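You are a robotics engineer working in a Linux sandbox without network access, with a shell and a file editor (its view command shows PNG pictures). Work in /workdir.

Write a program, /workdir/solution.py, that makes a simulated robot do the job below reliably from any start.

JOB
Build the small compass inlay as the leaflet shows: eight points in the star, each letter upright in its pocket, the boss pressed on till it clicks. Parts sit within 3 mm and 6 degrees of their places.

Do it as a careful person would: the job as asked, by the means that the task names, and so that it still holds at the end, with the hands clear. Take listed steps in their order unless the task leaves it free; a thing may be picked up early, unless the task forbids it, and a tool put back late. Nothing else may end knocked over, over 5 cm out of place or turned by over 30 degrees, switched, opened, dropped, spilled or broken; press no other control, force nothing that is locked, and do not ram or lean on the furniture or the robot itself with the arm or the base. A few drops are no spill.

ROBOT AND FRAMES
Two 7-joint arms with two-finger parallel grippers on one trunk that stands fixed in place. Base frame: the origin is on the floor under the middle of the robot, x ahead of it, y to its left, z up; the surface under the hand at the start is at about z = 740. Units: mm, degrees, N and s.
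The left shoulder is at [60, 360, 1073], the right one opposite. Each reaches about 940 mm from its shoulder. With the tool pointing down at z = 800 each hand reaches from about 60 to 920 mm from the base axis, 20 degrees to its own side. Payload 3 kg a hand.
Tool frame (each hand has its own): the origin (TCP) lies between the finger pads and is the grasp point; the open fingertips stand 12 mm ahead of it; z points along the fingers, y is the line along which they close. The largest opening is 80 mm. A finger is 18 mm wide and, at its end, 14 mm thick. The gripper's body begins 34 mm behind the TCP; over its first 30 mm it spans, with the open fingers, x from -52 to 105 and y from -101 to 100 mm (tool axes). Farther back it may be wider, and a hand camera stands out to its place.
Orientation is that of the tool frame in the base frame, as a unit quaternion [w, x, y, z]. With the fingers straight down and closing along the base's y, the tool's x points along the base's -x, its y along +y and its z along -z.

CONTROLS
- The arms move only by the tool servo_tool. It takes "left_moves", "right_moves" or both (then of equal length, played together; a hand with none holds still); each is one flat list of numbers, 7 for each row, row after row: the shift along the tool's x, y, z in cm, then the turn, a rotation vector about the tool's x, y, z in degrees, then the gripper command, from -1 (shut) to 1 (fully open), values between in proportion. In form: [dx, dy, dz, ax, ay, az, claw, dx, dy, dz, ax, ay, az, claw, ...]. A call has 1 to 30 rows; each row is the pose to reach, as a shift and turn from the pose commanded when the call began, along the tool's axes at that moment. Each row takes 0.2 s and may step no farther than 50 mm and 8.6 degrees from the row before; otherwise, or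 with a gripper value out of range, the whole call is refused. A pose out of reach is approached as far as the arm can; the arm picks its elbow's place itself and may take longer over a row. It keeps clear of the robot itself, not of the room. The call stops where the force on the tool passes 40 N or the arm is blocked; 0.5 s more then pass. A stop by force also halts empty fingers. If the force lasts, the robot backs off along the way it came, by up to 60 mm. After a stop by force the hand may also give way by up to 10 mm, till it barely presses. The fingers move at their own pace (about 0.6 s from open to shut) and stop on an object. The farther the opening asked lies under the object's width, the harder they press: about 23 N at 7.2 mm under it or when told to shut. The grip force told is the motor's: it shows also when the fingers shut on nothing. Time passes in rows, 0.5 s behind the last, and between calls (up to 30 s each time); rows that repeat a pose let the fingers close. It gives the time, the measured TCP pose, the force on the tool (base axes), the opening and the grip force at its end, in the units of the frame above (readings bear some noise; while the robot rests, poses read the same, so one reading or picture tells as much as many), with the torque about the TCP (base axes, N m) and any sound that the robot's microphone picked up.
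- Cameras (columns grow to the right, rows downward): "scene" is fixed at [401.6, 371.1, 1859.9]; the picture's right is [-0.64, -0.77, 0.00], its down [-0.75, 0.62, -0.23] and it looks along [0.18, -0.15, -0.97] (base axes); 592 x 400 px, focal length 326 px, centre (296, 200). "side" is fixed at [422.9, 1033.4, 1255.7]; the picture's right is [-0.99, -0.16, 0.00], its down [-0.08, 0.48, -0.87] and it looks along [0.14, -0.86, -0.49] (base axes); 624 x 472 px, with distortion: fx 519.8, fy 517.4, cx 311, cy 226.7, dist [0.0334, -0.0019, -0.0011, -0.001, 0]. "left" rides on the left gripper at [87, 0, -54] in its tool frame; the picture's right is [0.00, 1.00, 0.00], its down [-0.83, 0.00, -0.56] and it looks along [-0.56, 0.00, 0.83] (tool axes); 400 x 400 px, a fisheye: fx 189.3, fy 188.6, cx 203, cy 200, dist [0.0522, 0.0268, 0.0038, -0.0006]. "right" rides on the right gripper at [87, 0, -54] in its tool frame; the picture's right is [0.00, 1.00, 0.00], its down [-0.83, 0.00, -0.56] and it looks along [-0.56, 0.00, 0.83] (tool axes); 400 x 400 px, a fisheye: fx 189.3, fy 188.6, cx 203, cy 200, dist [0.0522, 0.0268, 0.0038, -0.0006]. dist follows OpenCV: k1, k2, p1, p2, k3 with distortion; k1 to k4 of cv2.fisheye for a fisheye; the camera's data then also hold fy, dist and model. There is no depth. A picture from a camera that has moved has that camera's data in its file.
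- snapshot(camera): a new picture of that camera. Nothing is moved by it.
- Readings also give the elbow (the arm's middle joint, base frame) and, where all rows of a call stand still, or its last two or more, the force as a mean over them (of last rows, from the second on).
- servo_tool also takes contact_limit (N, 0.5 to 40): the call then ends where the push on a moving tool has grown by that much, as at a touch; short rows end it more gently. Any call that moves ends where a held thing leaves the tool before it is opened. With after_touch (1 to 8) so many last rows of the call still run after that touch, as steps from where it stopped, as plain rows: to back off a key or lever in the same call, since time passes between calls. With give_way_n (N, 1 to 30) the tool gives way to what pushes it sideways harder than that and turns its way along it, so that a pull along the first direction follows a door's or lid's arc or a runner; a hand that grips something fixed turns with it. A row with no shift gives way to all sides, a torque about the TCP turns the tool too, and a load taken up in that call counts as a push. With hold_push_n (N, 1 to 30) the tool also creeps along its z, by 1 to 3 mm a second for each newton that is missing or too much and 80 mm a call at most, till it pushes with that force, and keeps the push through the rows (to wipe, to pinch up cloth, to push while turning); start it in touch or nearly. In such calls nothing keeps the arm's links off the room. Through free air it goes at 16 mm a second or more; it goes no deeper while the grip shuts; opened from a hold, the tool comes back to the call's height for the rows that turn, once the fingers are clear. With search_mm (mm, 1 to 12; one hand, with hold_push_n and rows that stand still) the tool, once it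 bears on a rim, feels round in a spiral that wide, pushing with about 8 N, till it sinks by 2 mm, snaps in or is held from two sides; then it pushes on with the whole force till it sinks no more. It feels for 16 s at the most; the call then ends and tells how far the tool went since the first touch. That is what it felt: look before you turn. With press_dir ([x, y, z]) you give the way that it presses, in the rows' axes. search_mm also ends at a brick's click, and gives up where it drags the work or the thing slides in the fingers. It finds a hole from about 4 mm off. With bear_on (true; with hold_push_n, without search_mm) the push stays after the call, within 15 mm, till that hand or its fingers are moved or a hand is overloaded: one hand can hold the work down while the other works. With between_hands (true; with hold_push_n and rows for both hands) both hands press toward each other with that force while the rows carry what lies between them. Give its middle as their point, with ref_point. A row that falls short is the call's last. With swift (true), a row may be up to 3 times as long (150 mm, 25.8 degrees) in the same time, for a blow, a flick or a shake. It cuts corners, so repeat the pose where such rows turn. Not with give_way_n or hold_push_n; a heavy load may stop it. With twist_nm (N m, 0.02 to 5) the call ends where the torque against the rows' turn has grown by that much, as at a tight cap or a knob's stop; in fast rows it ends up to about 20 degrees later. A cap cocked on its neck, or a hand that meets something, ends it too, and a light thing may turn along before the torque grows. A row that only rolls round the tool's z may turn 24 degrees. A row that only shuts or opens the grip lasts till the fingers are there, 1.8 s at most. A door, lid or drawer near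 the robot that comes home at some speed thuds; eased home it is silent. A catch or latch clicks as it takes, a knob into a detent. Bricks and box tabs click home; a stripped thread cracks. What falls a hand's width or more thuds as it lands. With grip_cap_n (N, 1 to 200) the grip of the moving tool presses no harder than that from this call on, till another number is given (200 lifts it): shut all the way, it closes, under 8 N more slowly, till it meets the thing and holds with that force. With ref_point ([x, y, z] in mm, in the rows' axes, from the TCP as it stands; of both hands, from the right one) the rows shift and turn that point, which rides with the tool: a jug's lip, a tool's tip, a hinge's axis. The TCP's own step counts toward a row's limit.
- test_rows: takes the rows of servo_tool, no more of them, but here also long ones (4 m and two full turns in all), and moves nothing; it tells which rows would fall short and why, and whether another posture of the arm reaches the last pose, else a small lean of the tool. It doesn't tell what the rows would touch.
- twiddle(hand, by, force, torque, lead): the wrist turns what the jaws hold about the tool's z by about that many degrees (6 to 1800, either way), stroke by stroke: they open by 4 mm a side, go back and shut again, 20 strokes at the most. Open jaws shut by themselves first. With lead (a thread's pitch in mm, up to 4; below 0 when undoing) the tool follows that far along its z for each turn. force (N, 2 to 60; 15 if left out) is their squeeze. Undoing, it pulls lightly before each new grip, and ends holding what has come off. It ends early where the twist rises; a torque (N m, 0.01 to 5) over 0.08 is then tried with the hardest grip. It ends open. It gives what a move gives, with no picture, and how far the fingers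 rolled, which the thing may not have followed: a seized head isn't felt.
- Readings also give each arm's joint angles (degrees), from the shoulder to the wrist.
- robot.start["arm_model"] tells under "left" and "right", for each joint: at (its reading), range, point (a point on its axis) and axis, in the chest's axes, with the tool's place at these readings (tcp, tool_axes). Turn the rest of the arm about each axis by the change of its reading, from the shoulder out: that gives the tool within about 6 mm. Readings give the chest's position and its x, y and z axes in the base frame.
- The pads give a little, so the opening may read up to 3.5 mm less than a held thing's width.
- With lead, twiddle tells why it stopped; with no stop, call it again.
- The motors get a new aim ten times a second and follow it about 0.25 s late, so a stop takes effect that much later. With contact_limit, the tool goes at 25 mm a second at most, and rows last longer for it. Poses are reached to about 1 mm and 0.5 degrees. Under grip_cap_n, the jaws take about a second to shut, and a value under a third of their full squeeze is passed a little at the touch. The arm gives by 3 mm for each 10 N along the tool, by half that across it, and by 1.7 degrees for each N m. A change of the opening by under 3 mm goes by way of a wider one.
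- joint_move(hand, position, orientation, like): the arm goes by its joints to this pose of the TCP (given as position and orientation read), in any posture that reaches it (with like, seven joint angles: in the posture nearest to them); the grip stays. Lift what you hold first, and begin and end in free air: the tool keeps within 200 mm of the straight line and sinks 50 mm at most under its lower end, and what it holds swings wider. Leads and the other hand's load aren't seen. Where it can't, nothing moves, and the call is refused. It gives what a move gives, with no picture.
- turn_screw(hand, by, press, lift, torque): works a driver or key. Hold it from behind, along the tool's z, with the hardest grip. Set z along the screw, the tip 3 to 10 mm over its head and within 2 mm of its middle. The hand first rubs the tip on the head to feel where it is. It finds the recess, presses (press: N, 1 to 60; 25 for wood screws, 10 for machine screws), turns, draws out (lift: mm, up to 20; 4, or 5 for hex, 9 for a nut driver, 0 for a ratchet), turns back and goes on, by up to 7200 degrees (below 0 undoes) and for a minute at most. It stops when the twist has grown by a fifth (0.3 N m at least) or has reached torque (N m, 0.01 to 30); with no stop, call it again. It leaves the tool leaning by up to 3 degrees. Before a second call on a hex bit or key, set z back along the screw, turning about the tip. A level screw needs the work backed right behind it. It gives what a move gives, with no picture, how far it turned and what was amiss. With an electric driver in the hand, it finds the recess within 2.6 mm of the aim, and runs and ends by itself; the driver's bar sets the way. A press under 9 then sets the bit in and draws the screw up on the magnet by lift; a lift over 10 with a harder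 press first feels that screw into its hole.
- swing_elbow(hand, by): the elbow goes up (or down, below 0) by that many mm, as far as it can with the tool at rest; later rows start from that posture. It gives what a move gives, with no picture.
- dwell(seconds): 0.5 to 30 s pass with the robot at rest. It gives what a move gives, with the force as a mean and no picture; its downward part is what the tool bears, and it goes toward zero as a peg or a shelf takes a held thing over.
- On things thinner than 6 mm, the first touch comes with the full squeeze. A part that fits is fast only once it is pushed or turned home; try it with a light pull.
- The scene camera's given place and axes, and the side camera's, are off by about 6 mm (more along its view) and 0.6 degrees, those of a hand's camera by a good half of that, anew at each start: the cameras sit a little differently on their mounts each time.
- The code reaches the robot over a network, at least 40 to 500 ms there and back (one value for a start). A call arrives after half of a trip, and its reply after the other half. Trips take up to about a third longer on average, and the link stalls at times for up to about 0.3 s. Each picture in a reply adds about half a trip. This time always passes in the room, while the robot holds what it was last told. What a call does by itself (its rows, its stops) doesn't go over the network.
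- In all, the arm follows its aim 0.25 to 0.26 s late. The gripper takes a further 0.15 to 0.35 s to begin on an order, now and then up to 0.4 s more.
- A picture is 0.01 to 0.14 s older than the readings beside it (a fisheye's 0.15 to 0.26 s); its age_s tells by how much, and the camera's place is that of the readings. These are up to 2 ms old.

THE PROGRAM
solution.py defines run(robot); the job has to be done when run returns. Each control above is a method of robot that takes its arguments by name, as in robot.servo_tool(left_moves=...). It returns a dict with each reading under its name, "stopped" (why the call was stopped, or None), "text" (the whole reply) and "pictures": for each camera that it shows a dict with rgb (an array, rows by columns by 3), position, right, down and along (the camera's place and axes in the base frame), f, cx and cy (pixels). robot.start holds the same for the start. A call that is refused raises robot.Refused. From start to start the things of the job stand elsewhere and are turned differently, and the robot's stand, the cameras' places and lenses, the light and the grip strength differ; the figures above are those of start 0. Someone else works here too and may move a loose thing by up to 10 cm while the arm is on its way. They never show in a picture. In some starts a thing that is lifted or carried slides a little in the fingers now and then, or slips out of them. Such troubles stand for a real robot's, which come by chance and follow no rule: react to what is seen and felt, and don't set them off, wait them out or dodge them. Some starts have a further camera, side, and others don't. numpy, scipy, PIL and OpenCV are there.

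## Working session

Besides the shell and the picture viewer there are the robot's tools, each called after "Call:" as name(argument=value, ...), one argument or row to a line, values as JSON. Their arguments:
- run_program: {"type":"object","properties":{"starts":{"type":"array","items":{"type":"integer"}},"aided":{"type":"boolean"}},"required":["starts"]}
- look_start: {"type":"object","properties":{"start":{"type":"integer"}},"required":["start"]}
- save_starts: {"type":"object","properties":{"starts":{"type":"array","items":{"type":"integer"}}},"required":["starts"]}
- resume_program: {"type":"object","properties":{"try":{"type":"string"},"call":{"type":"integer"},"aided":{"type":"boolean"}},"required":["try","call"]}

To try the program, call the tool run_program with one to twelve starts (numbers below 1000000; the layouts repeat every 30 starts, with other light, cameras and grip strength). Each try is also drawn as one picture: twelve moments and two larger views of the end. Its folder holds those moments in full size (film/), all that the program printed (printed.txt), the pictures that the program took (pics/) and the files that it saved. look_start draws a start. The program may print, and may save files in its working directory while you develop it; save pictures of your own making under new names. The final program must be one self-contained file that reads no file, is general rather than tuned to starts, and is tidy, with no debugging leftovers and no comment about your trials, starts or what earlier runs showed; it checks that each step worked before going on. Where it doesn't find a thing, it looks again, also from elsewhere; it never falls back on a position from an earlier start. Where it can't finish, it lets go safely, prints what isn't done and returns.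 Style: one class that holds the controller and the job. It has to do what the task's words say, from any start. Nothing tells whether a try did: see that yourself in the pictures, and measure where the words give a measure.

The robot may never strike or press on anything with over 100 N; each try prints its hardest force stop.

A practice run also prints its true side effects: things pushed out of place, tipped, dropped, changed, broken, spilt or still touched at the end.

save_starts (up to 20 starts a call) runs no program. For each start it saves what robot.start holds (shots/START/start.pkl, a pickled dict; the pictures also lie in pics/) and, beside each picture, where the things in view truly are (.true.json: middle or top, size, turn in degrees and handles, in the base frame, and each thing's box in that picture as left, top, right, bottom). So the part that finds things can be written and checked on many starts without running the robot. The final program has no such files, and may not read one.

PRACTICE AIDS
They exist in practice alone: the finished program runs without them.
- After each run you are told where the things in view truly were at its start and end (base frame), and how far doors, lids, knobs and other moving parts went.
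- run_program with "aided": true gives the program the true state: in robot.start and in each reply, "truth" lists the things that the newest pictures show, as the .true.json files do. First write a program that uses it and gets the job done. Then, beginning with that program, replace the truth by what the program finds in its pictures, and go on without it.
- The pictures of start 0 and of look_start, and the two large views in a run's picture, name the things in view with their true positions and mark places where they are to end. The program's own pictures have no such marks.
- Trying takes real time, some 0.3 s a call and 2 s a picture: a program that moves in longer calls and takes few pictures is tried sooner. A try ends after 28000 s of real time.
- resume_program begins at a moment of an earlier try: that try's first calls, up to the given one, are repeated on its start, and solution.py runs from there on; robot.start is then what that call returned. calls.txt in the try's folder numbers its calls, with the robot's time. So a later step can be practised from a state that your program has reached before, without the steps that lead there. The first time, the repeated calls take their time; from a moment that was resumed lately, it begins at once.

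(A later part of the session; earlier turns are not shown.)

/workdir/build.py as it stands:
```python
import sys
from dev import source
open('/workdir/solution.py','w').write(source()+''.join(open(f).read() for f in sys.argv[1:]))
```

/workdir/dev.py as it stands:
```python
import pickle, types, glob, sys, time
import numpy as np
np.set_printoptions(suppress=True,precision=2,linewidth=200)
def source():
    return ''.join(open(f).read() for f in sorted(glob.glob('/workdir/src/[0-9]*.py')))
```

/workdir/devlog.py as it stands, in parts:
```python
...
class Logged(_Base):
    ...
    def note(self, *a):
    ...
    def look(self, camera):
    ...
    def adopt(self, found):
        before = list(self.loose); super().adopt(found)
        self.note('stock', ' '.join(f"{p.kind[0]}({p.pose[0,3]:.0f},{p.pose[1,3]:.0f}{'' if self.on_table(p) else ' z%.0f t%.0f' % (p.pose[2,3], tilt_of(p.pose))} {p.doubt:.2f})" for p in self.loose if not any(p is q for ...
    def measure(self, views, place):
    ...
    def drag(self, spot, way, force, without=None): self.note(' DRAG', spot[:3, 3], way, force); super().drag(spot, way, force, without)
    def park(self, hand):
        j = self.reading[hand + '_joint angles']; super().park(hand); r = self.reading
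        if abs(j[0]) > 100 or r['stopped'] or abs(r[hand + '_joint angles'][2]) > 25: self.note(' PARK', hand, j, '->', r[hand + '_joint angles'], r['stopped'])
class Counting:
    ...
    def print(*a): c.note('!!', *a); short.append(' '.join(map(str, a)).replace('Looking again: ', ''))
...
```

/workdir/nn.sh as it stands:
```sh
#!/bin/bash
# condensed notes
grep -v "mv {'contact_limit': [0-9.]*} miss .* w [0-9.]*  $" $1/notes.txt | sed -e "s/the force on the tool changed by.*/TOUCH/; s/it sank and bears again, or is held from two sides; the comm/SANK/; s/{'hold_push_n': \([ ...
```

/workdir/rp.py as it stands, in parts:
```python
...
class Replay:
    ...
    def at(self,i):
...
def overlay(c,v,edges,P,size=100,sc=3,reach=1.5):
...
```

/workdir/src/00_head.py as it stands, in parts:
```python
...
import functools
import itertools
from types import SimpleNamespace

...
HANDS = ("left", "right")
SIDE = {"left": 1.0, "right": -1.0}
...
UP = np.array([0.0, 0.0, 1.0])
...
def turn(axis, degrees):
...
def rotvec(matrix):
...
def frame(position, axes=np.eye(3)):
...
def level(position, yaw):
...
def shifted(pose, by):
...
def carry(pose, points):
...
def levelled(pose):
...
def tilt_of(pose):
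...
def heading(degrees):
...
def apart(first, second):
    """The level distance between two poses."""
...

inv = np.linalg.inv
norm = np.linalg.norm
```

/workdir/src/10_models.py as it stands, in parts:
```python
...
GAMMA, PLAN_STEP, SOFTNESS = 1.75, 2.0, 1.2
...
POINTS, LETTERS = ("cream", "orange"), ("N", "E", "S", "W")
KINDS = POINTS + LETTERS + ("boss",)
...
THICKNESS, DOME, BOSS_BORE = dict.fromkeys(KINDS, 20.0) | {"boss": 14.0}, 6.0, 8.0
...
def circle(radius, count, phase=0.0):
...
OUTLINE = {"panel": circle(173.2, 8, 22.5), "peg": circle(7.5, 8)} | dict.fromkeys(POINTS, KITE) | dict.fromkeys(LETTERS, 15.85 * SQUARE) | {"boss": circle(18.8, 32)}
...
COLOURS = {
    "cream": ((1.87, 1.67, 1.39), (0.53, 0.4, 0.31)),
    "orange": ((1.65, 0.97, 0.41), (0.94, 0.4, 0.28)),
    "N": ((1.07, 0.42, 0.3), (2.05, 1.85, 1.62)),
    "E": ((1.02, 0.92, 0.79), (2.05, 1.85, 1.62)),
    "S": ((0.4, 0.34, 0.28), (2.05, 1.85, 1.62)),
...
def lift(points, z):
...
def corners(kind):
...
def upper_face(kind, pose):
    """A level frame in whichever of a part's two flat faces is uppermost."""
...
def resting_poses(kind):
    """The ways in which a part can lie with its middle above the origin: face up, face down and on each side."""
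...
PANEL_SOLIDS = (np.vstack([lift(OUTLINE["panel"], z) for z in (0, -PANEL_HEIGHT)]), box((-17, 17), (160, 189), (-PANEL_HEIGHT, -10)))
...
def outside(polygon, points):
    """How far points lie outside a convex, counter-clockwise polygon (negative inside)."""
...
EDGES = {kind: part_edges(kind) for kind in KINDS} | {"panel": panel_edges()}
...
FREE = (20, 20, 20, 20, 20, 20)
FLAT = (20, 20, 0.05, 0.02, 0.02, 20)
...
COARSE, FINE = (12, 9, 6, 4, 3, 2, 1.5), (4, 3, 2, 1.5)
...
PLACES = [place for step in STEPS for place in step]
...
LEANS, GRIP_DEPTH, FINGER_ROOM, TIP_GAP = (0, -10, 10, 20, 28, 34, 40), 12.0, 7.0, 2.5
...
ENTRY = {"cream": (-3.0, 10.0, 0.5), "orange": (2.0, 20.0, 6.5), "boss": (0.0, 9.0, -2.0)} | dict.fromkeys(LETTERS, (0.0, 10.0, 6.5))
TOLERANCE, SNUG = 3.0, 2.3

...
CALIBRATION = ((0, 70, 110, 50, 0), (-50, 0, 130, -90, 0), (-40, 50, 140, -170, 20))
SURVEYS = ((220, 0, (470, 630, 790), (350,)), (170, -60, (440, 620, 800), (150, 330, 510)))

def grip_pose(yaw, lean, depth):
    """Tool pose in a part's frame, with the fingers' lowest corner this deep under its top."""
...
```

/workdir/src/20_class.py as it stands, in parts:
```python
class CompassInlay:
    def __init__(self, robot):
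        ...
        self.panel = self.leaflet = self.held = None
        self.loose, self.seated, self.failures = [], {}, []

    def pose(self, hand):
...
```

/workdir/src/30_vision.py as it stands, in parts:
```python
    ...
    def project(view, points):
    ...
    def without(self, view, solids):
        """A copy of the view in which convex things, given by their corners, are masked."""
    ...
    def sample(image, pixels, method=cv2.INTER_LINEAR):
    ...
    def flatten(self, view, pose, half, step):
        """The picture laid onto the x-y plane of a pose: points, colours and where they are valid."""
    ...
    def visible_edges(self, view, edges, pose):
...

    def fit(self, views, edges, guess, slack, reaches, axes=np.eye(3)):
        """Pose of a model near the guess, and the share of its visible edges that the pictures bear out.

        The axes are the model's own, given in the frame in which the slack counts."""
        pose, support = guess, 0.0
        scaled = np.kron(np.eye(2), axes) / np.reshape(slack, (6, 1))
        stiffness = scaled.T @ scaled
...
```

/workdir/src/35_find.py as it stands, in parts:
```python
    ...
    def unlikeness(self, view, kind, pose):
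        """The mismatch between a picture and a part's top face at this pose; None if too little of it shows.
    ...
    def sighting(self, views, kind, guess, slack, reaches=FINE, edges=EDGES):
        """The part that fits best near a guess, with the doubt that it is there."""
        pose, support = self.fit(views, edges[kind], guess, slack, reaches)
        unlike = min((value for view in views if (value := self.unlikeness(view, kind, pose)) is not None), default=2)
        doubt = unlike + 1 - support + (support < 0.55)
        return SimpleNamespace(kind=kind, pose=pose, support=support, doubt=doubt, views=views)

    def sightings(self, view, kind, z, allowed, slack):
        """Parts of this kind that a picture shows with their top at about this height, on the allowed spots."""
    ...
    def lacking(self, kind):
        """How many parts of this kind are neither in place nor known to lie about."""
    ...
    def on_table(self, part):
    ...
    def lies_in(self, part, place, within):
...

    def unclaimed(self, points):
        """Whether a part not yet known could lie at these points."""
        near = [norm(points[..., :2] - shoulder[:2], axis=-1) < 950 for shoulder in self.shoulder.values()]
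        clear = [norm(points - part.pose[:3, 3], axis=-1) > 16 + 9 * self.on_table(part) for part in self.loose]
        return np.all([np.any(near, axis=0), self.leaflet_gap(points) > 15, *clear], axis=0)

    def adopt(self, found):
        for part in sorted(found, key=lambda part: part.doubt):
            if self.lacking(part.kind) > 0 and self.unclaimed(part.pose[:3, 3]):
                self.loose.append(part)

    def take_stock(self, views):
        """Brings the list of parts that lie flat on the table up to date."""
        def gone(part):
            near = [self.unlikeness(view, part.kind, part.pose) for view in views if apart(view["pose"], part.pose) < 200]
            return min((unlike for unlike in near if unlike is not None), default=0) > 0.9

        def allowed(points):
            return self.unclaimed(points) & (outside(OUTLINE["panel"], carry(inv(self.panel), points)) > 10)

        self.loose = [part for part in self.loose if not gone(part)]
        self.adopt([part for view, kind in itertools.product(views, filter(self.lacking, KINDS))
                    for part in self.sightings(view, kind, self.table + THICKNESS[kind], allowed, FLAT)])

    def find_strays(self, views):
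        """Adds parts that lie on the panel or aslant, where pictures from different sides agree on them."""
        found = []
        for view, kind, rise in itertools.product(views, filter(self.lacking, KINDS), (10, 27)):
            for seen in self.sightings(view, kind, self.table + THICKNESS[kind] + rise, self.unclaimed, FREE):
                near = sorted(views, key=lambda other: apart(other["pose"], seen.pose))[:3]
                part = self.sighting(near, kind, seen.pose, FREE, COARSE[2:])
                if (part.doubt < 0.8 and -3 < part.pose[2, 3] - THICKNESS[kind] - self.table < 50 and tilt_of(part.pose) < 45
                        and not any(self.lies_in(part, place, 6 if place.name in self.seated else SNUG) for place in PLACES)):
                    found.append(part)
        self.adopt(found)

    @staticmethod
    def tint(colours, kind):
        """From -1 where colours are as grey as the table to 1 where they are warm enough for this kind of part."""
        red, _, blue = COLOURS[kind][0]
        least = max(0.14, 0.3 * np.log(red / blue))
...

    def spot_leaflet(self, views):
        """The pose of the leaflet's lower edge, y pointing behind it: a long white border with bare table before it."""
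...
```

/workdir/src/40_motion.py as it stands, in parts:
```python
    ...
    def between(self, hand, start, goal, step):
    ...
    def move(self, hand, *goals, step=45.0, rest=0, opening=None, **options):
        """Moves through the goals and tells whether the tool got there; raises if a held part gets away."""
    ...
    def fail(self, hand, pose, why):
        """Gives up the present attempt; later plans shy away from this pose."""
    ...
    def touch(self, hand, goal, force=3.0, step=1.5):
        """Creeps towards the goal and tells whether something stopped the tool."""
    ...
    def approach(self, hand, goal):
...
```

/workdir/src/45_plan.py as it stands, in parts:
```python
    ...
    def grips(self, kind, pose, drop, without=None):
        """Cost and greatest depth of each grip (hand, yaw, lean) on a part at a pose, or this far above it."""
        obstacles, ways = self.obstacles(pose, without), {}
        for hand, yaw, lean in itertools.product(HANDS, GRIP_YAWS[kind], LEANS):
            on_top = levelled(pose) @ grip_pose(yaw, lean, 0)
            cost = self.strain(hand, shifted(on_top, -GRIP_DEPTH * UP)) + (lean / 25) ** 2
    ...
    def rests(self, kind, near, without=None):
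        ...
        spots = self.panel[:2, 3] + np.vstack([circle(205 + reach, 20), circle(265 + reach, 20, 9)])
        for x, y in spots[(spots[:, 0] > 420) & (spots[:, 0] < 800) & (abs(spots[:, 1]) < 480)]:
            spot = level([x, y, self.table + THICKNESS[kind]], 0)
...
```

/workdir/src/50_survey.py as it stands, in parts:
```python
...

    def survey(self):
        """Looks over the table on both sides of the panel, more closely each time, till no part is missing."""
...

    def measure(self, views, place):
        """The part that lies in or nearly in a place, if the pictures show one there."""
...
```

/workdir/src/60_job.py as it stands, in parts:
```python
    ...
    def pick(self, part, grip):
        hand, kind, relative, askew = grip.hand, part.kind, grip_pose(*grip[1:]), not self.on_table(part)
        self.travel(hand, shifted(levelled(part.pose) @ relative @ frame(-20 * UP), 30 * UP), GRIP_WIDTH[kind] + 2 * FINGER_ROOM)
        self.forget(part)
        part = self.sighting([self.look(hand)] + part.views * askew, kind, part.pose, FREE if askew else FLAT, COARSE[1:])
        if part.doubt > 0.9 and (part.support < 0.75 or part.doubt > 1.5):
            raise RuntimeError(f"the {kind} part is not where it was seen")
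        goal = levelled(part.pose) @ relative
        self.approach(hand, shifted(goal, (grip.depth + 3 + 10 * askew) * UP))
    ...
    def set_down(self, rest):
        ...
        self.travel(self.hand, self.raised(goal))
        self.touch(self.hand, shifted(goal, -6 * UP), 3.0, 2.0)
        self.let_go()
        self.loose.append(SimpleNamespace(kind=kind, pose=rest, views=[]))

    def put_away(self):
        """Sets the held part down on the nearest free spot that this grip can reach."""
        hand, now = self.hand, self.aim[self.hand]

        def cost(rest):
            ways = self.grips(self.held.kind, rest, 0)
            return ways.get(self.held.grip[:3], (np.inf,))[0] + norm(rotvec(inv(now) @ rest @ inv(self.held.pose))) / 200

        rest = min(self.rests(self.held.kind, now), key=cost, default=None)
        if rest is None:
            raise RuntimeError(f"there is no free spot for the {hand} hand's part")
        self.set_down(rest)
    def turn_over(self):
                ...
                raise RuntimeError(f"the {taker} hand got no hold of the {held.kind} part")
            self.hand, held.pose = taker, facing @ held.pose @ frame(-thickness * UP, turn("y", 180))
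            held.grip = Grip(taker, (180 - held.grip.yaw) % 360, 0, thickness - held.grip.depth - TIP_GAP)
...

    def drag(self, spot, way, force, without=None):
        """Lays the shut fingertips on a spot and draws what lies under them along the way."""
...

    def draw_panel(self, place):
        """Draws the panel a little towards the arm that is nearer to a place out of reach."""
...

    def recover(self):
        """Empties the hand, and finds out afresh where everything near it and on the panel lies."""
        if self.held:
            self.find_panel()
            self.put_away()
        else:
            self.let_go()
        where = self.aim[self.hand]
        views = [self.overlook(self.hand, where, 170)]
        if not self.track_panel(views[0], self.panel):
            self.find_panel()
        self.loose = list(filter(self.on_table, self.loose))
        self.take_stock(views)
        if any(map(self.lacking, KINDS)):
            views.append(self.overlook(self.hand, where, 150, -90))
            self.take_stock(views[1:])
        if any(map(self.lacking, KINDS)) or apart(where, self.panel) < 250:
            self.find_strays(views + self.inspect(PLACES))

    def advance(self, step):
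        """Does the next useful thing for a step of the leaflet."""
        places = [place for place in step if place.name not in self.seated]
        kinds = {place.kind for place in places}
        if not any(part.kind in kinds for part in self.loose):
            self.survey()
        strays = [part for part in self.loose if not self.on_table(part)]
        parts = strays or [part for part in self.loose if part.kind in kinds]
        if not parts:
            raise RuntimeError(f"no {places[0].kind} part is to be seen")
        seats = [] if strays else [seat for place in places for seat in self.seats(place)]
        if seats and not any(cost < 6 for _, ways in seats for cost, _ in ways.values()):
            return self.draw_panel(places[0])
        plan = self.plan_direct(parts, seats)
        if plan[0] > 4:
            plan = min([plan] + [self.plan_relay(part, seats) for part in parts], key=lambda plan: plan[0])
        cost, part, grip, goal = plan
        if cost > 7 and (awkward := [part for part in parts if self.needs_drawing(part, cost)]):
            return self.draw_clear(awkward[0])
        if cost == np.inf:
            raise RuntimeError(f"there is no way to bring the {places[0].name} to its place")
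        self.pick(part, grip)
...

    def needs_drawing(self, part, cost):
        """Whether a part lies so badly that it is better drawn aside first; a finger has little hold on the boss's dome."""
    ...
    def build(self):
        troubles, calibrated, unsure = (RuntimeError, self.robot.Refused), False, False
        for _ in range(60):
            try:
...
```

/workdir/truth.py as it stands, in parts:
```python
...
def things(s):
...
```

```bash
cd /workdir && cp -r src src_bak1 && python - <<'EOF'
import re
def sub(f,a,b,n=1):
    s=open(f).read(); assert s.count(a)>=1,(f,a); assert n!=1 or s.count(a)==1,(f,a,s.count(a)); open(f,'w').write(s.replace(a,b))
f='src/30_vision.py'
sub(f,'''reaches, axes=np.eye(3)):''','''reaches, axes=None):''')
sub(f,'''        The axes are the model's own, given in the frame in which the slack counts."""''','''        The slack counts in the base frame, or in the frame in which the model's axes are given."""''')
sub(f,'''np.kron(np.eye(2), axes)''','''np.kron(np.eye(2), guess[:3, :3] if axes is None else axes)''')

f='src/35_find.py'
sub(f,'''        unlike = min((value for view in views if (value := self.unlikeness(view, kind, pose)) is not None), default=2)
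        doubt = unlike + 1 - support + (support < 0.55)
''','''        values = [self.unlikeness(view, kind, pose) for view in views] if pose[2, 2] > 0.5 else [1 - support]
        doubt = min((value for value in values if value is not None), default=2) + 1 - support + (support < 0.55)
''')
s=open(f).read()
a=s.index('    def unclaimed'); b=s.index('    def spot_leaflet')
new='''    def unclaimed(self, points):
        """Whether the upper face of a part not yet known could be at these points."""
        claims = [(upper_face(part.kind, part.pose), 16 + 9 * self.on_table(part)) for part in self.loose]
        claims += [(self.panel @ place.pose, 10) for place in self.seated.values()]
        clear = [norm(points - pose[:3, 3], axis=-1) > radius for pose, radius in claims]
        return np.all([within(points, map(frame, self.shoulder.values()), 950), self.leaflet_gap(points) > 15, *clear], axis=0)

    def adopt(self, found):
        for part in sorted(found, key=lambda part: part.doubt):
            if self.lacking(part.kind) > 0 and self.unclaimed(upper_face(part.kind, part.pose)[:3, 3]):
                self.loose.append(part)

    def take_stock(self, views):
        """Brings the list of parts that lie flat on the table up to date."""
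        def gone(part):
            near = [self.unlikeness(view, part.kind, part.pose) for view in views if apart(view["pose"], part.pose) < 200]
            return min((unlike for unlike in near if unlike is not None), default=0) > 0.9

        def allowed(points):
            return self.unclaimed(points) & (outside(OUTLINE["panel"], carry(inv(self.panel), points)) > 10)

        self.loose = [part for part in self.loose if self.on_table(part) and not gone(part)]
        self.adopt([self.way_up(views, part) for view, kind in itertools.product(views, filter(self.lacking, KINDS))
                    for part in self.sightings(view, kind, self.table + THICKNESS[kind], allowed, FLAT)])

    def way_up(self, views, part):
        """Points and the boss look much the same from below, so after a mishap both ways up are weighed."""
        if part.kind not in LETTERS and within(part.pose[:3, 3], self.mishaps, SCATTER):
            heights = corners(part.kind)[:, 2]
            guesses = [part.pose, part.pose @ frame((heights.min() + heights.max()) * UP, turn("x", 180))]
            best = self.likeliest(nearest(views, part.pose), part.kind, guesses, FLAT)
            if best.pose[2, 2] < 0:
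                part.pose, part.views = best.pose, best.views
        return part

    def find_strays(self, views):
        """Adds parts that lie on the panel or aslant, where pictures from different sides agree on them."""
        def allowed(points):
            return self.unclaimed(points) & within(points, [self.panel] + self.mishaps, SCATTER)

        found = []
        for view, kind, rise in itertools.product(views, filter(self.lacking, KINDS), (10, 27)):
            for seen in self.sightings(view, kind, self.table + THICKNESS[kind] + rise, allowed, FREE):
                part = self.sighting(nearest(views, seen.pose), kind, seen.pose, FREE, COARSE[2:])
                if (part.doubt < 0.8 and -3 < part.pose[2, 3] - THICKNESS[kind] - self.table < 50 and tilt_of(part.pose) < 45
                        and not any(self.lies_in(part, place, SNUG) for place in PLACES)):
                    found.append(part)
        self.adopt(found)

    @staticmethod
    def tint(colours, kind):
        """From -1 where colours are as grey as the table to 1 where they are warm enough for this kind of part."""
        red, _, blue = COLOURS[kind][0]
        least = max(0.14, 0.3 * np.log(red / blue))
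        return np.clip((np.log((colours[..., 0] + 0.02) / (colours[..., 2] + 0.02)) - least) / 0.05, -1, 1)

    def cover(self, views, kind, pose):
        """How much warm colour, less how much grey, the pictures show within a part's silhouette, in pixels."""
        total = 0.0
        for view in views:
            hull = cv2.convexHull(self.project(view, carry(pose, corners(kind))).astype(np.float32))[:, 0]
            axes = (np.arange(low, high, 0.5) for low, high in zip(hull.min(axis=0), hull.max(axis=0) + 0.5))
            pixels = np.stack(np.meshgrid(*axes), axis=-1)
            shown = (outside(hull, pixels) < 0) * self.sample(view["mask"], pixels, cv2.INTER_NEAREST)
            total += np.sum(shown * self.tint(self.sample(view["rgb"], pixels), kind)) / 4
        return total

    def likeliest(self, views, kind, guesses, slack):
        """Of several guesses at how a part lies, the fitted one that its edges and silhouette bear out best."""
        def merit(part):
            count = sum(len(self.visible_edges(view, EDGES[kind], part.pose)) for view in views)
            return (part.support - 0.5) * count + self.cover(views, kind, part.pose) / 5

        return max((self.sighting(views, kind, guess, slack, COARSE[1:]) for guess in guesses), key=merit)

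    def find_tumbled(self, views, near):
        """Adds parts that lie on the table near a pose, whichever way up; they show as lumps of warm colour."""
        views = [self.without(view, [carry(self.panel, solid) for solid in PANEL_SOLIDS]
                              + [carry(part.pose, corners(part.kind)) for part in self.loose]) for view in views]
        plans = [self.flatten(view, level([*near[:2, 3], self.table + 12], 0), SCATTER, PLAN_STEP) for view in views]
        points, seen, found = plans[0][0], sum(valid for _, _, valid in plans), []
        for kind in filter(self.lacking, KINDS):
            warm = sum(valid * self.tint(colours, kind) for _, colours, valid in plans) / np.maximum(seen, 1) > 0.6
            warm = cv2.morphologyEx((warm & self.unclaimed(points)).astype(np.uint8), cv2.MORPH_OPEN, np.ones((5, 5)))
            count, labels = cv2.connectedComponents(warm)
            for lump in (points[labels == label] for label in range(1, count)):
                if 300 < len(lump) * PLAN_STEP ** 2 < 4000:
                    spots = [level([*lump.mean(axis=0)[:2], self.table], yaw) for yaw in range(0, 360, 15)]
                    guesses = [guess for rest in resting_poses(kind) for guess in
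                               heapq.nlargest(4, [spot @ rest for spot in spots], key=lambda pose: self.cover(views, kind, pose))]
                    part = self.likeliest(views, kind, guesses, FLAT)
                    found.append(part if part.doubt < 0.7 else self.likeliest(views, kind, guesses, FREE))
        self.adopt([part for part in found if part.doubt < 0.8
                    and abs(carry(part.pose, corners(part.kind))[:, 2].min() - self.table) < 6])

'''
open(f,'w').write(s[:a]+new+s[b:])
f='src/00_head.py'
sub(f,'import itertools\n','import heapq\nimport itertools\n')
sub(f,'''inv = np.linalg.inv''','''def within(points, poses, radius):
    """Whether points lie within a level distance of any of these poses."""
    return np.any([norm(points[..., :2] - pose[:2, 3], axis=-1) < radius for pose in poses], axis=0)


def nearest(views, pose):
    return heapq.nsmallest(3, views, key=lambda view: apart(view["pose"], pose))


inv = np.linalg.inv''')
f='src/10_models.py'
sub(f,'TOLERANCE, SNUG = 3.0, 2.3','TOLERANCE, SNUG, SCATTER = 3.0, 2.3, 230.0')
sub('src/20_class.py','self.loose, self.seated, self.failures = [], {}, []','self.loose, self.seated, self.failures, self.mishaps = [], {}, [], []')
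EOF
python t36.py 017_start62 018_start68 018_start69; cat > t37.py <<'EOF'
from rp import *
for run,ii,pop in (('016_start72',(81,82),0),('016_start72',(81,82,83,84),0)):
    R=Replay(run); c=R.at(ii[0]); views=[R.view(i) for i in ii]
    if pop: c.loose.pop()
    old=c.likeliest
    def lk(views,kind,guesses,slack):
        p=old(views,kind,guesses,slack); print(run,kind,p.pose[:3,3],p.pose[2,:3],round(p.doubt,2),carry(p.pose,corners(kind))[:,2].min()); return p
    c.likeliest=lk; c.find_tumbled(views,views[0]['tool']); print([k for k in KINDS if c.lacking(k)],c.held)
EOF
python t37.py
```

```text
62 19 cream 1s [437.12 -90.41 749.19] true [445.0, -98.0, 750.0] zz -1.00 low 0.0 d0.27
62 23 orange 1s [534.6  191.43 749.19] true [524.0, 191.0, 750.0] zz -1.00 low 0.0 d0.19
62 27 N 1s [614.45 195.87 748.99] true [614.0, 196.0, 750.0] zz -1.00 low 0.0 d0.34
62 31 E 1s [462.53 -14.22 748.99] true [462.0, -14.0, 750.0] zz -1.00 low 0.0 d0.39
62 35 S 1s [ 640.57 -292.03  748.99] true [640.0, -292.0, 750.0] zz -1.00 low 0.0 d0.27
62 39 W 2s [751.81 196.33 748.99] true [752.0, 196.0, 750.0] zz -1.00 low -0.0 d0.64
62 43 boss 0s [727.1  265.35 752.9 ] true 0 zz -1.00 low -0.0 d0.17
68 19 cream 1s [488.34 186.24 761.13] true [490.0, 196.0, 757.0] zz -0.00 low -0.0 d0.56
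68 24 orange 2s [489.3  187.07 761.13] true [417.0, -82.0, 750.0] zz -0.00 low 0.0 d0.14 [648.86 -75.84 749.29] true [659.0, -75.0, 750.0] zz -1.00 low 0.0 d0.41
68 30 S 1s [868.04 222.8  751.3 ] true [868.0, 222.0, 750.0] zz 1.00 low -0.0 d0.15
68 35 cream 3s [531.16 337.94 749.29] true [542.0, 340.0, 750.0] zz -1.00 low -0.0 d0.27 [487.99 187.66 761.13] true [490.0, 196.0, 757.0] zz 0.00 low 0.0 d0.49
68 40 E 3s [515.11   2.44 749.09] true [515.0, 2.0, 750.0] zz -1.00 low -0.0 d0.37
68 45 orange 3s [706.79 335.21 757.51] true [698.0, 334.0, 762.0] zz 0.00 low -0.0 d0.43
69 20 cream 3s [450.74  64.51 748.88] true [454.0, 74.0, 750.0] zz -1.00 low -0.0 d0.50 [737.42 255.35 750.88] true [666.0, 337.0, 750.0] zz 1.00 low -0.4 d0.78
69 25 N 1s [ 674.09 -198.45  748.69] true [674.0, -198.0, 750.0] zz -1.00 low 0.0 d0.42
69 31 cream 5s [450.48  64.71 748.89] true [454.0, 74.0, 750.0] zz -1.00 low -0.0 d0.18 [535.97 197.95 748.89] true [541.0, 206.0, 750.0] zz -1.00 low -0.0 d0.33
69 36 E 4s [800.42 226.04 748.69] true [801.0, 226.0, 750.0] zz -1.00 low -0.0 d0.58
69 41 boss 2s [ 819.78 -151.04  752.6 ] true [820.0, -151.0, 750.0] zz -1.00 low -0.0 d0.13
69 46 orange 3s [505.34 -96.76 748.89] true [498.0, -89.0, 750.0] zz -1.00 low -0.0 d0.44
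016_start72 S [461.09  18.05 740.1 ] [ 0. -0. -1.] 2.01 740.1008375490909
016_start72 S [459.33  17.51 739.97] [-0.24 -0.01 -0.97] 0.79 735.8844353603745
[] None
016_start72 S [459.64  17.3  740.1 ] [ 0. -0. -1.] 1.91 740.0990788444459
016_start72 S [451.5   14.37 738.83] [-0.24 -0.03 -0.97] 0.51 734.6297912115823
[] None
```

```bash
cd /workdir && cat > t39.py <<'EOF'
from rp import *
ims=[]
for run,ii,k in (('016_start72',(81,82,83),'S'),('018_start69',(20,21,22),'cream')):
    R=Replay(run); c=R.at(ii[0]); views=[R.view(i) for i in ii]; m=len(c.loose); c.lacking=lambda kk:int(kk==k)
    c.find_tumbled(views,views[0]['tool']); p=c.loose[-1]; print(p.pose[:3,3],p.doubt,p.support, [(t['name'],t['centre']) for t in R.L[ii[0]][4] or [] if norm(np.array(t['centre'][:2])-p.pose[:2,3])<60], outside(OUTLINE['panel'],carry(inv(c.panel),p.pose[:3,3])))
    ims.append(np.hstack([overlay(c,v,EDGES[k],p.pose,90,3) for v in views]))
cv2.imwrite('v/a.png',np.vstack(ims))
EOF
python t39.py
```

```text
[459.33  17.51 739.97] 0.786761902852402 0.606619048573799 [] 64.62170041616193Traceback (most recent call last):
  File "/workdir/t39.py", line 6, in <module>
    ims.append(np.hstack([overlay(c,v,EDGES[k],p.pose,90,3) for v in views]))
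                          ~~~~~~~^^^^^^^^^^^^^^^^^^^^^^^^^^
  File "/workdir/rp.py", line 17, in overlay
    sh=c.visible_edges(v,edges,P); px,n,stg=c.find_edges(v,sh,P,reach); pr=c.project(v,carry(P,sh['point']))
                                            ~~~~~~~~~~~~^^^^^^^^^^^^^^
  File "<string>", line 436, in find_edges
  File "<string>", line 436, in <genexpr>
  File "<string>", line 408, in sample
cv2.error: OpenCV(4.12.0) /io/opencv/modules/imgproc/src/imgwarp.cpp:1703: error: (-215:Assertion failed) !_map1.empty() in function 'remap'
```

View /workdir/v/a.png

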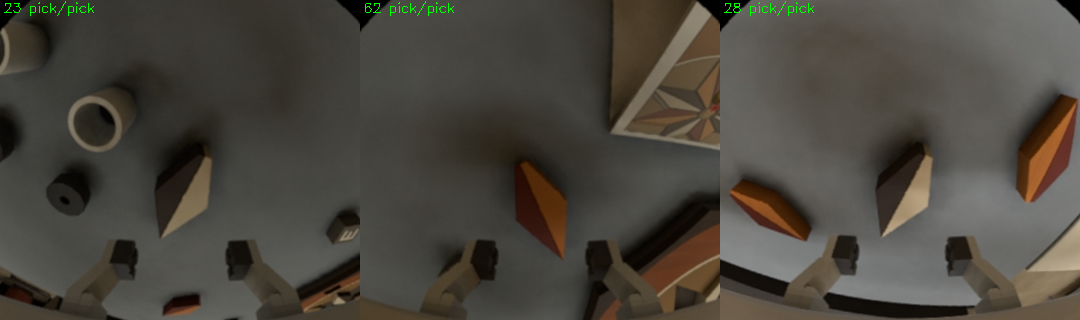

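```bash
cd /workdir && sed -i 's/for v in views\]))/if len(c.visible_edges(v,EDGES[k],p.pose)) else np.zeros((270,270,3),np.uint8) for v in views]))/' t39.py && python t39.py
```

```text
[459.33  17.51 739.97] 0.786761902852402 0.606619048573799 [] 64.62170041616193
[741.97 255.96 760.04] 0.7826121786990797 0.9939759036144579 [('orange compass point', [747.0, 258.0, 750.0])] 61.0552593455364
```

View /workdir/v/a.png

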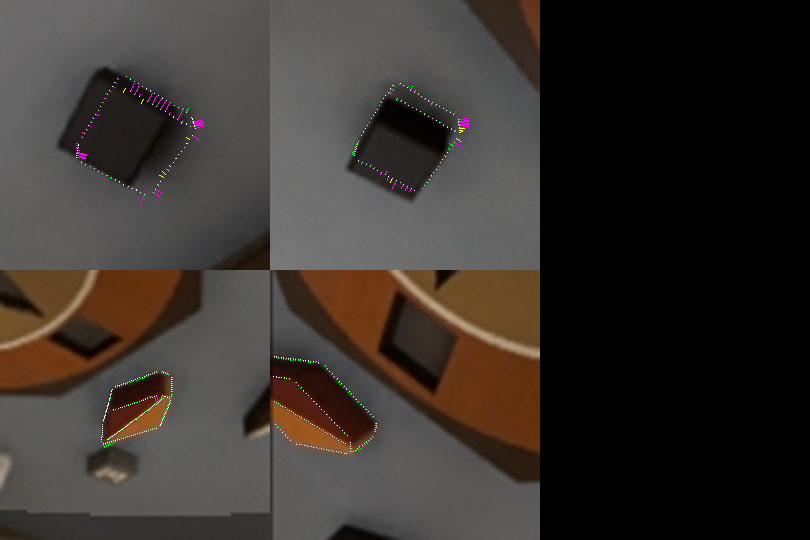

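```bash
cd /workdir && cat > sub.py <<'EOF'
def sub(f,a,b,n=1):
    f='/workdir/src/'+f; s=open(f).read(); assert s.count(a)>=1,(f,a); assert n!=1 or s.count(a)==1,(f,a,s.count(a)); open(f,'w').write(s.replace(a,b))
def cut(f,a,b,new):
    f='/workdir/src/'+f; s=open(f).read(); i=s.index(a); j=s.index(b,i) if b else len(s); open(f,'w').write(s[:i]+new+s[j:])
EOF
python - <<'EOF'
from sub import *
cut('35_find.py','    def find_tumbled','    def spot_leaflet','''    def explain(self, views, kind, middle):
        """The part that best accounts for a lump of colour on the table."""
        spots = [level([*middle[:2], self.table], yaw) for yaw in range(0, 360, 15)]
        guesses = [guess for rest in resting_poses(kind)
                   for guess in heapq.nlargest(4, spots @ rest, key=lambda pose: self.cover(views, kind, pose))]
        spread = [shifted(guess, by) for guess in guesses for by in lift(circle(8, 4), 0)]
        part = self.likeliest(views, kind, guesses + spread, FLAT)
        return part if part.doubt < 0.7 else self.likeliest(views, kind, guesses, FREE)

    def find_tumbled(self, views, near):
        """Adds parts that lie on the table near a pose, whichever way up; they show as lumps of warm colour."""
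        views = [self.without(view, [carry(self.panel, solid) for solid in PANEL_SOLIDS]
                              + [carry(part.pose, corners(part.kind)) for part in self.loose]) for view in views]
        plans = [self.flatten(view, level([*near[:2, 3], self.table + 12], 0), SCATTER, PLAN_STEP) for view in views]
        points, seen, found = plans[0][0], sum(valid for _, _, valid in plans), []
        for kind in filter(self.lacking, KINDS):
            warm = sum(valid * self.tint(colours, kind) for _, colours, valid in plans) / np.maximum(seen, 1) > 0.6
            warm = cv2.morphologyEx((warm & self.unclaimed(points)).astype(np.uint8), cv2.MORPH_OPEN, np.ones((5, 5)))
            count, labels = cv2.connectedComponents(warm)
            lumps = [points[labels == label] for label in range(1, count)]
            found += [self.explain(views, kind, lump.mean(axis=0)) for lump in lumps if 300 < len(lump) * PLAN_STEP ** 2 < 4000]
        self.adopt([part for part in found
                    if part.doubt < 0.7 and abs(carry(part.pose, corners(part.kind))[:, 2].min() - self.table) < 6])

''')
EOF
python t37.py;  python t36.py 017_start62 018_start68 018_start69
```

```text
016_start72 S [454.59  15.49 740.1 ] [-0. -0. -1.] 0.4 740.1019096204396
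[] None
016_start72 S [454.58  15.34 740.1 ] [-0. -0. -1.] 0.42 740.1008221539846
[] None
62 19 cream 4s [437.14 -90.42 749.19] true [445.0, -98.0, 750.0] zz -1.00 low 0.0 d0.27
62 23 orange 4s [534.6  191.43 749.19] true [524.0, 191.0, 750.0] zz -1.00 low 0.0 d0.19
62 27 N 3s [614.45 195.87 748.99] true [614.0, 196.0, 750.0] zz -1.00 low 0.0 d0.34
62 31 E 3s [462.53 -14.22 748.99] true [462.0, -14.0, 750.0] zz -1.00 low 0.0 d0.39
62 35 S 3s [ 640.57 -292.03  748.99] true [640.0, -292.0, 750.0] zz -1.00 low 0.0 d0.27
62 39 W 7s [751.82 196.34 748.99] true [752.0, 196.0, 750.0] zz -1.00 low -0.0 d0.63
62 43 boss 2s [727.07 265.32 752.9 ] true 0 zz -1.00 low -0.0 d0.17
68 19 cream 6s [488.35 186.27 761.13] true [490.0, 196.0, 757.0] zz -0.00 low -0.0 d0.54
68 24 orange 8s [489.3  187.07 761.13] true [417.0, -82.0, 750.0] zz -0.00 low 0.0 d0.14 [648.84 -75.85 749.29] true [659.0, -75.0, 750.0] zz -1.00 low 0.0 d0.40
68 30 S 4s [868.04 222.8  751.3 ] true [868.0, 222.0, 750.0] zz 1.00 low -0.0 d0.15
68 35 cream 11s [531.16 337.94 749.29] true [542.0, 340.0, 750.0] zz -1.00 low -0.0 d0.26 [487.99 187.66 761.13] true [490.0, 196.0, 757.0] zz 0.00 low 0.0 d0.49
68 40 E 9s [515.11   2.44 749.09] true [515.0, 2.0, 750.0] zz -1.00 low -0.0 d0.37
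68 45 orange 10s [706.79 335.21 757.51] true [698.0, 334.0, 762.0] zz 0.00 low -0.0 d0.43
69 20 cream 10s [450.74  64.51 748.88] true [454.0, 74.0, 750.0] zz -1.00 low -0.0 d0.49
69 25 N 4s [ 674.09 -198.45  748.69] true [674.0, -198.0, 750.0] zz -1.00 low 0.0 d0.42
69 31 cream 16s [450.48  64.71 748.89] true [454.0, 74.0, 750.0] zz -1.00 low -0.0 d0.18 [535.97 197.95 748.89] true [541.0, 206.0, 750.0] zz -1.00 low -0.0 d0.33
69 36 E 14s [800.41 226.03 748.69] true [801.0, 226.0, 750.0] zz -1.00 low -0.0 d0.57
69 41 boss 5s [ 819.83 -151.03  752.6 ] true [820.0, -151.0, 750.0] zz -1.00 low -0.0 d0.12
69 46 orange 10s [505.33 -96.75 748.89] true [498.0, -89.0, 750.0] zz -1.00 low -0.0 d0.43
```

```bash
cd /workdir && python - <<'EOF'
from sub import *
sub('35_find.py','else [1 - support]','else [0.75 * (1 - support)]')
sub('35_find.py','if self.on_table(part) and not gone(part)]','if not (self.on_table(part) and gone(part))]')
sub('45_plan.py','obstacles, ways = self.obstacles(pose, without), {}','face, obstacles, ways = upper_face(kind, pose), self.obstacles(pose, without), {}')
sub('45_plan.py','on_top = levelled(pose) @ grip_pose','on_top = face @ grip_pose')
f='60_job.py'
sub(f,'shifted(levelled(part.pose) @ relative @ frame(-20 * UP), 30 * UP)','shifted(upper_face(kind, part.pose) @ relative @ frame(-20 * UP), 30 * UP)')
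sub(f,'''        part = self.sighting([self.look(hand)] + part.views * askew, kind, part.pose, FREE if askew else FLAT, COARSE[1:])''',
'''        slack = FREE if tilt_of(part.pose) > 0.5 else FLAT
        part = self.sighting([self.look(hand)] + part.views * askew, kind, part.pose, slack, COARSE[1:])''')
sub(f,'goal = levelled(part.pose) @ relative','goal = upper_face(kind, part.pose) @ relative')
sub(f,'''        self.touch(self.hand, shifted(goal, -6 * UP), 3.0, 2.0)
''','''        self.touch(self.hand, shifted(goal, -6 * UP), 3.0, 2.0)
        if (self.pose(self.hand) - goal)[2, 3] > 8 + 20 * self.held.askew:
            self.fail(self.hand, rest, f"something is in the way of setting the {kind} part down")
''')
sub(f,'''            ways = self.grips(self.held.kind, rest, 0)
            return ways.get(self.held.grip[:3], (np.inf,))[0] + norm(rotvec(inv(now) @ rest @ inv(self.held.pose))) / 200
''','''            ways = self.grips(self.held.kind, rest, 0)
            return ways.get(grip[:3], (np.inf,))[0] + norm(rotvec(inv(now) @ rest @ grip_pose(*grip[1:]))) / 200
''')
sub(f,'hand, now = self.hand, self.aim[self.hand]\n','grip, now = self.held.grip, self.aim[self.hand]\n')
sub(f,'''f"there is no free spot for the {hand} hand's part"''','''f"there is no free spot for the {self.held.kind} part"''')
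sub(f,'facing @ held.pose @ frame(-thickness * UP, turn("y", 180))','facing @ held.pose')
cut(f,'    def drag(','    def draw_panel','''    def poise(self, spot, without):
        """Brings shut fingertips above a spot; returns the tool's pose in which they would touch it."""
        spot = level(spot[:3, 3], self.bearing(self.hand_for(spot), spot))
        ways = self.grips("boss", spot, GRIP_DEPTH, without)
        if not ways:
            raise RuntimeError("a part lies out of reach")
        hand, yaw, lean = min(ways, key=lambda key: ways[key][0] + self.distance(key[0], spot) / 1000)
        contact = spot @ grip_pose(yaw, lean, 0)
        self.travel(hand, shifted(contact, 25 * UP), 0)
        self.approach(hand, shifted(contact, 6 * UP))
        return contact

    def drag(self, spot, way, force, without=None):
        """Lays the shut fingertips on a spot and draws what lies under them along the way."""
        contact = self.poise(spot, without)
        if self.touch(self.hand, shifted(contact, -4 * UP)):
            self.push(self.hand, force)
            self.push(self.hand, force, way)
        self.move(self.hand, shifted(self.aim[self.hand], 25 * UP), step=10)

    def topple(self, part):
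        """Pushes over a part that stands on its side, onto its back if there is room for that."""
        points, obstacles = carry(part.pose, corners(part.kind)), self.obstacles(part.pose, part)
        ridge = np.r_[points[:, :2].mean(axis=0), points[:, 2].max() - 5]
        back = -heading(np.degrees(np.arctan2(part.pose[1, 2], part.pose[0, 2])))

        def merit(way):
            behind, *ahead = self.headroom(ridge + np.outer((-34, 25, 45), way), obstacles, 14.0)
            return 4 * (behind > 0) + 2 * (min(ahead) > ridge[2] - self.table - 1) + way @ back / 2

        way = max((back, -back), key=merit)
        contact = self.poise(frame(ridge - 34 * way), part)
        self.approach(self.hand, contact)
        self.touch(self.hand, shifted(contact, 42 * way), 4.0, 3.0)
        self.move(self.hand, shifted(self.aim[self.hand], 25 * UP - 10 * way), step=10)

    def draw_clear(self, part):
        """Draws a part that is hard to grip to a freer spot within easy reach."""
        face, obstacles = upper_face(part.kind, part.pose), self.obstacles(part.pose, part)

        def merit(way):
            lane = face[:3, 3] + np.linspace(0.3, 1, 4)[:, None] * way
            gaps = np.min([outside(outline, carry(inverse, lane)) for outline, inverse, _ in obstacles] + [self.leaflet_gap(lane)], axis=0)
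            distance = min(self.distance(hand, shifted(face, way)) for hand in HANDS)
            return np.minimum(gaps, 60).mean() - max(distance - 770, 420 - distance, 0) / 2 - norm(way) / 20

        self.drag(face, max(lift(np.vstack([circle(50, 16), circle(100, 16)]), 0), key=merit), 4, part)
        self.forget(part)
        self.search(self.aim[self.hand])
        if any(apart(face, other.pose) < 10 for other in self.loose):
            self.fail(self.hand, face, f"the {part.kind} part did not follow the finger")

''')
cut(f,'    def recover(','    def needs_drawing','''    def recover(self):
        """Empties the hand, and finds out afresh how everything lies near it."""
        if self.held:
            self.find_panel()
            self.put_away()
        else:
            self.let_go()
        where = self.aim[self.hand]
        self.mishaps.append(where)
        self.loose = [part for part in self.loose if self.on_table(part) and apart(part.pose, where) > 30]
        self.search(where)

    def fetch(self, parts, seats):
        """Picks up the handiest of these parts and returns its place; or else shifts one to where it is easier to take."""
        plan = self.plan_direct(parts, seats)
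        if plan[0] > 4:
            plan = min([plan] + [self.plan_relay(part, seats) for part in parts], key=lambda plan: plan[0])
        cost, part, grip, goal = plan
        if cost > 7 and (awkward := [part for part in parts if self.needs_drawing(part, cost)]):
            return self.draw_clear(awkward[0])
        if cost == np.inf:
            raise RuntimeError(f"there is no way to bring the {parts[0].kind} part to its place")
        self.pick(part, grip)
        return goal if isinstance(goal, Place) else self.set_down(goal)

    def rescue(self, part):
        """Brings a part that has fallen badly one step nearer to lying face up on the table."""
        depth = THICKNESS[part.kind] / 2 - 1.5
        upright = {key: way for key, way in self.grips(part.kind, part.pose, -2.5, part).items() if key[2] == 0 and way[1] >= depth}
        cost, grip = self.pair(upright, upright)
        if tilt_of(part.pose) > 45:
            self.topple(part)
        elif part.pose[2, 2] < -0.995 and cost < 6:
            self.pick(part, grip._replace(depth=depth))
            self.turn_over()
        else:
            self.fetch([part], [])
        self.recover()

    def advance(self, step):
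        """Does the next useful thing for a step of the leaflet."""
        places = [place for place in step if place.name not in self.seated]
        kinds = {place.kind for place in places}
        if not any(part.kind in kinds for part in self.loose):
            self.survey()
        if strays := [part for part in self.loose if not self.on_table(part)]:
            return self.rescue(strays[0])
        parts = [part for part in self.loose if part.kind in kinds]
        if not parts:
            raise RuntimeError(f"no {places[0].kind} part is to be seen")
        seats = [seat for place in places for seat in self.seats(place)]
        if not any(cost < 6 for _, ways in seats for cost, _ in ways.values()):
            return self.draw_panel(places[0])
        if place := self.fetch(parts, seats):
            self.insert(place)
            self.seated[place.name] = place
            self.inspect([place] if len(places) > 1 else list(self.seated.values()))
            if any(map(self.lacking, kinds)) and place.name not in self.seated:
                raise RuntimeError(f"the {place.name} does not lie in its place")

''')
f='50_survey.py'
cut(f,'    def survey(','    def measure','''    def search(self, where, stances=SEARCHES[0]):
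        """Looks from two sides at the table near a pose, and at the panel, for parts that lie there in any way."""
        hand = self.hand_for(where)
        views = [self.overlook(hand, where, *stance) for stance in stances]
        if not any(self.track_panel(view, self.panel) for view in views):
            self.find_panel()
        self.take_stock(views)
        if self.mishaps and (any(map(self.lacking, KINDS)) or apart(where, self.panel) < 250):
            self.find_strays(views + self.inspect(PLACES))
            self.find_tumbled(views, where)

    def survey(self):
        """Looks again where things went wrong, then over the table on both sides of the panel, till no part is missing."""
        for where in self.mishaps[:-4:-1]:
            if any(map(self.lacking, KINDS)):
                self.search(where, SEARCHES[1])
        for height, yaw, xs, ys in SURVEYS:
            if any(map(self.lacking, KINDS)):
                self.take_stock([self.overlook(hand, level([x, self.panel[1, 3] + SIDE[hand] * y, 0], 0), height, yaw)
                                 for hand in sorted(HANDS, key=lambda hand: hand != self.hand) for y in ys for x in xs])

''')
sub('10_models.py','''SURVEYS = (''','''SEARCHES = (((170, 0), (150, -90)), ((140, 40), (140, -60), (140, -160)))
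SURVEYS = (''')
EOF
python - <<'EOF'
import json,glob,collections
d=collections.defaultdict(list)
for f in glob.glob('/workdir/shots/*/pics/*scene*.true.json'):
    T=json.load(open(f)); T=T if isinstance(T,list) else T.get('things',T)
    for t in T:
        if not any(w in t['name'] for w in ('compass','letter','boss','tile')): d[t['name']].append((t.get('centre') or t.get('top'),t.get('size')))
for k,v in d.items(): print(k,len(v),v[0])
EOF
```

```text
routed inlay panel 30 ([726.0, 110.0, 762.0], [320.0, 348.0, 44.0])
black clamp knob 1 ([603.0, 585.0, 751.0], [36.0, 36.0, 22.0])
white stain well 1 ([683.0, 590.0, 758.0], [30.0, 30.0, 36.0])
leaflet 5 ([991.0, 22.0, 873.0], [420.0, 193.0, 265.0])
sample box lid flap 11 ([603.0, -594.0, 741.0], None)
```

```bash
cd /workdir && python - <<'EOF'
import json,glob,collections,numpy as np
d=collections.defaultdict(dict)
for f in glob.glob('/workdir/shots/*/pics/*.true.json'):
    T=json.load(open(f)); T=T if isinstance(T,list) else T.get('things',T)
    for t in T:
        if not any(w in t['name'] for w in ('compass','letter','boss','tile')): d[t['name']][f.split('/')[3]]=(t.get('centre') or t.get('top'),t.get('size'))
for k,v in d.items():
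    c=np.array([x[0] for x in v.values()]); print(k,len(v),list(v.values())[0][1],c.min(0),c.max(0),abs(c[:,1]).min())
EOF
cat runs/016_start72/printed.txt | head -20; ./nn.sh runs/016_start75 | tail -22
```

```text
routed inlay panel 30 [320.0, 348.0, 44.0] [601. -19. 762.] [747. 178. 762.] 6.0
black clamp knob 1 [36.0, 36.0, 22.0] [603. 585. 751.] [603. 585. 751.] 585.0
white stain well 1 [30.0, 30.0, 36.0] [683. 590. 758.] [683. 590. 758.] 590.0
leaflet 5 [420.0, 193.0, 265.0] [950.   4. 873.] [1040.   64.  873.] 4.0
sample box lid flap 11 None [ 603. -644.  741.] [ 653. -494.  741.] 494.0
where it was seen. | the W part is not where it was seen. | the S part is not where it was seen. | no E part is to be seen. | no E part is to be seen. | no E part is to be seen. | the fingers missed the E part. | a finger met something beside the E part. | a finger met something beside the E part. | the E part left the fingers. | the S part is not where it was seen. | Not in place: letter E, boss.
[414 878s p106] mv push6 miss [ 0.6 -0.3 -0.2] w 0.0 
[419 888s p108] meas south point [ 0.2 -1.4 -0.1] [-0. -0. -0.9] 0.26 
[419 888s p108] PICK boss [ 895.4 -199. 754. ] ('right', 180, 28) 11.5
[430 912s p110] got [ 0.6 -0.1 -0.1] [-0.7 -0. 1.2] s0.76 37.1
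[430 912s p110] INSERT boss
[432 917s p111] held [ 0.7 -0.1 -0.7] [0. 0.3 0. ] s0.48
[436 930s p111] mv search20 miss [-1. -0. -1.3] w 37.1 SANK snap
[437 930s p112] panel True [ 1. -0.8] -0.0 s0.96
[445 947s p114] meas west point [ 0.2 -0.1 -0.9] [-0. -0. 0.1] 0.25 
[445 947s p114] meas east point [ 0.2 0.7 -0.3] [ 0. -0. -0.1] 0.24 
[445 947s p114] meas south point [ 0.5 -1.4 0.1] [ 0. -0. -0.8] 0.30 
[445 947s p114] meas north point [-1.1 -1.1 -0.5] [ 0. -0. -0.1] 0.32 
[445 947s p114] meas south-east point [-0.4 -0. -0.6] [ 0. -0. -1.4] 0.33 
[445 947s p114] meas north-west point [-1.1 -0.8 0.4] [-0. -0. -0.3] 0.51 
[445 947s p114] meas south-west point [-0.4 1.6 -0.4] [ 0. -0. -0.] 0.21 
[445 947s p114] meas north-east point [-0.4 0.6 -0.7] [-0. -0. -0.5] 0.31 
[445 947s p114] meas letter S [ 0.7 0.4 -0.2] [ 0. 0. -0.2] 0.20 
[445 947s p114] meas letter E [ 0.1 0.1 -0.3] [-0. 0. 0.1] 0.19 
[445 947s p114] meas letter W [-0.5 0.4 -0.8] [-0. -0. 0.1] 0.30 
[445 947s p114] meas letter N [ 0.5 0. -0.6] [-0. 0. -0.2] 0.17 
[445 947s p114] meas boss [ 0.1 0.1 -0.1] [-0. 0. 0.7] 0.21 
[449 954s p114] !! The compass is built.
```

```bash
cd /workdir && python - <<'EOF'
from sub import *
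sub('45_plan.py','(abs(spots[:, 1]) < 480)','(abs(spots[:, 1]) < 440)')
sub('60_job.py','for _ in range(60):','for _ in range(90):')
s=open('/workdir/devlog.py').read()
s=s.replace("    def park(self, hand):\n        j =","""    def topple(self, part): self.note(' TOPPLE', part.kind, part.pose[:3, 3], part.pose[2, :3]); super().topple(part)
    def turn_over(self): self.note(' TURN OVER'); super().turn_over()
    def park(self, hand):\n        j =""")
s=s.replace("' z%.0f t%.0f' % (p.pose[2,3], tilt_of(p.pose))","' z%.0f t%.0f' % (p.pose[2,3], np.degrees(np.arccos(np.clip(p.pose[2,2], -1, 1))))")
open('/workdir/devlog.py','w').write(s)
EOF
cat > ex9.py <<'EOF'

_insert = Logged.insert
def _dropping(self, place):
    if not hasattr(Logged, 'rng'): Logged.rng = np.random.default_rng(int(self.robot.start['left_position'][0] * 10)); Logged.done = set()
    rng = Logged.rng
    if place.name not in Logged.done and len(Logged.done) < 13:
        Logged.done.add(place.name)
        if rng.random() < CHANCE:
            hand = self.hand; start = self.raised(self.aim[hand]); end = self.raised(self.panel @ place.pose @ inv(self.held.pose))
            path = self.between(hand, start, end, 3)
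            gap = np.array([outside(OUTLINE['panel'], carry(inv(self.panel), (p @ self.held.pose)[:3, 3])) for p in path])
            mode = rng.choice(MODES)
            pick = np.flatnonzero((gap > -3) & (gap < 10) if mode == 'edge' else gap < -10)
            if len(pick):
                goal = path[rng.choice(pick)]
                self.travel(hand, goal); self.note('dropped', self.held.kind, mode, (goal @ self.held.pose)[:3, 3]); self.held = None
                self.move(hand, goal, rest=5, opening=80)
                raise RuntimeError('D')
    return _insert(self, place)
Logged.insert = _dropping
CHANCE, MODES = 0.6, ['edge', 'panel']
EOF
python build.py devlog.py ex9.py && python -c "import solution"
```

```text
(no output)
```

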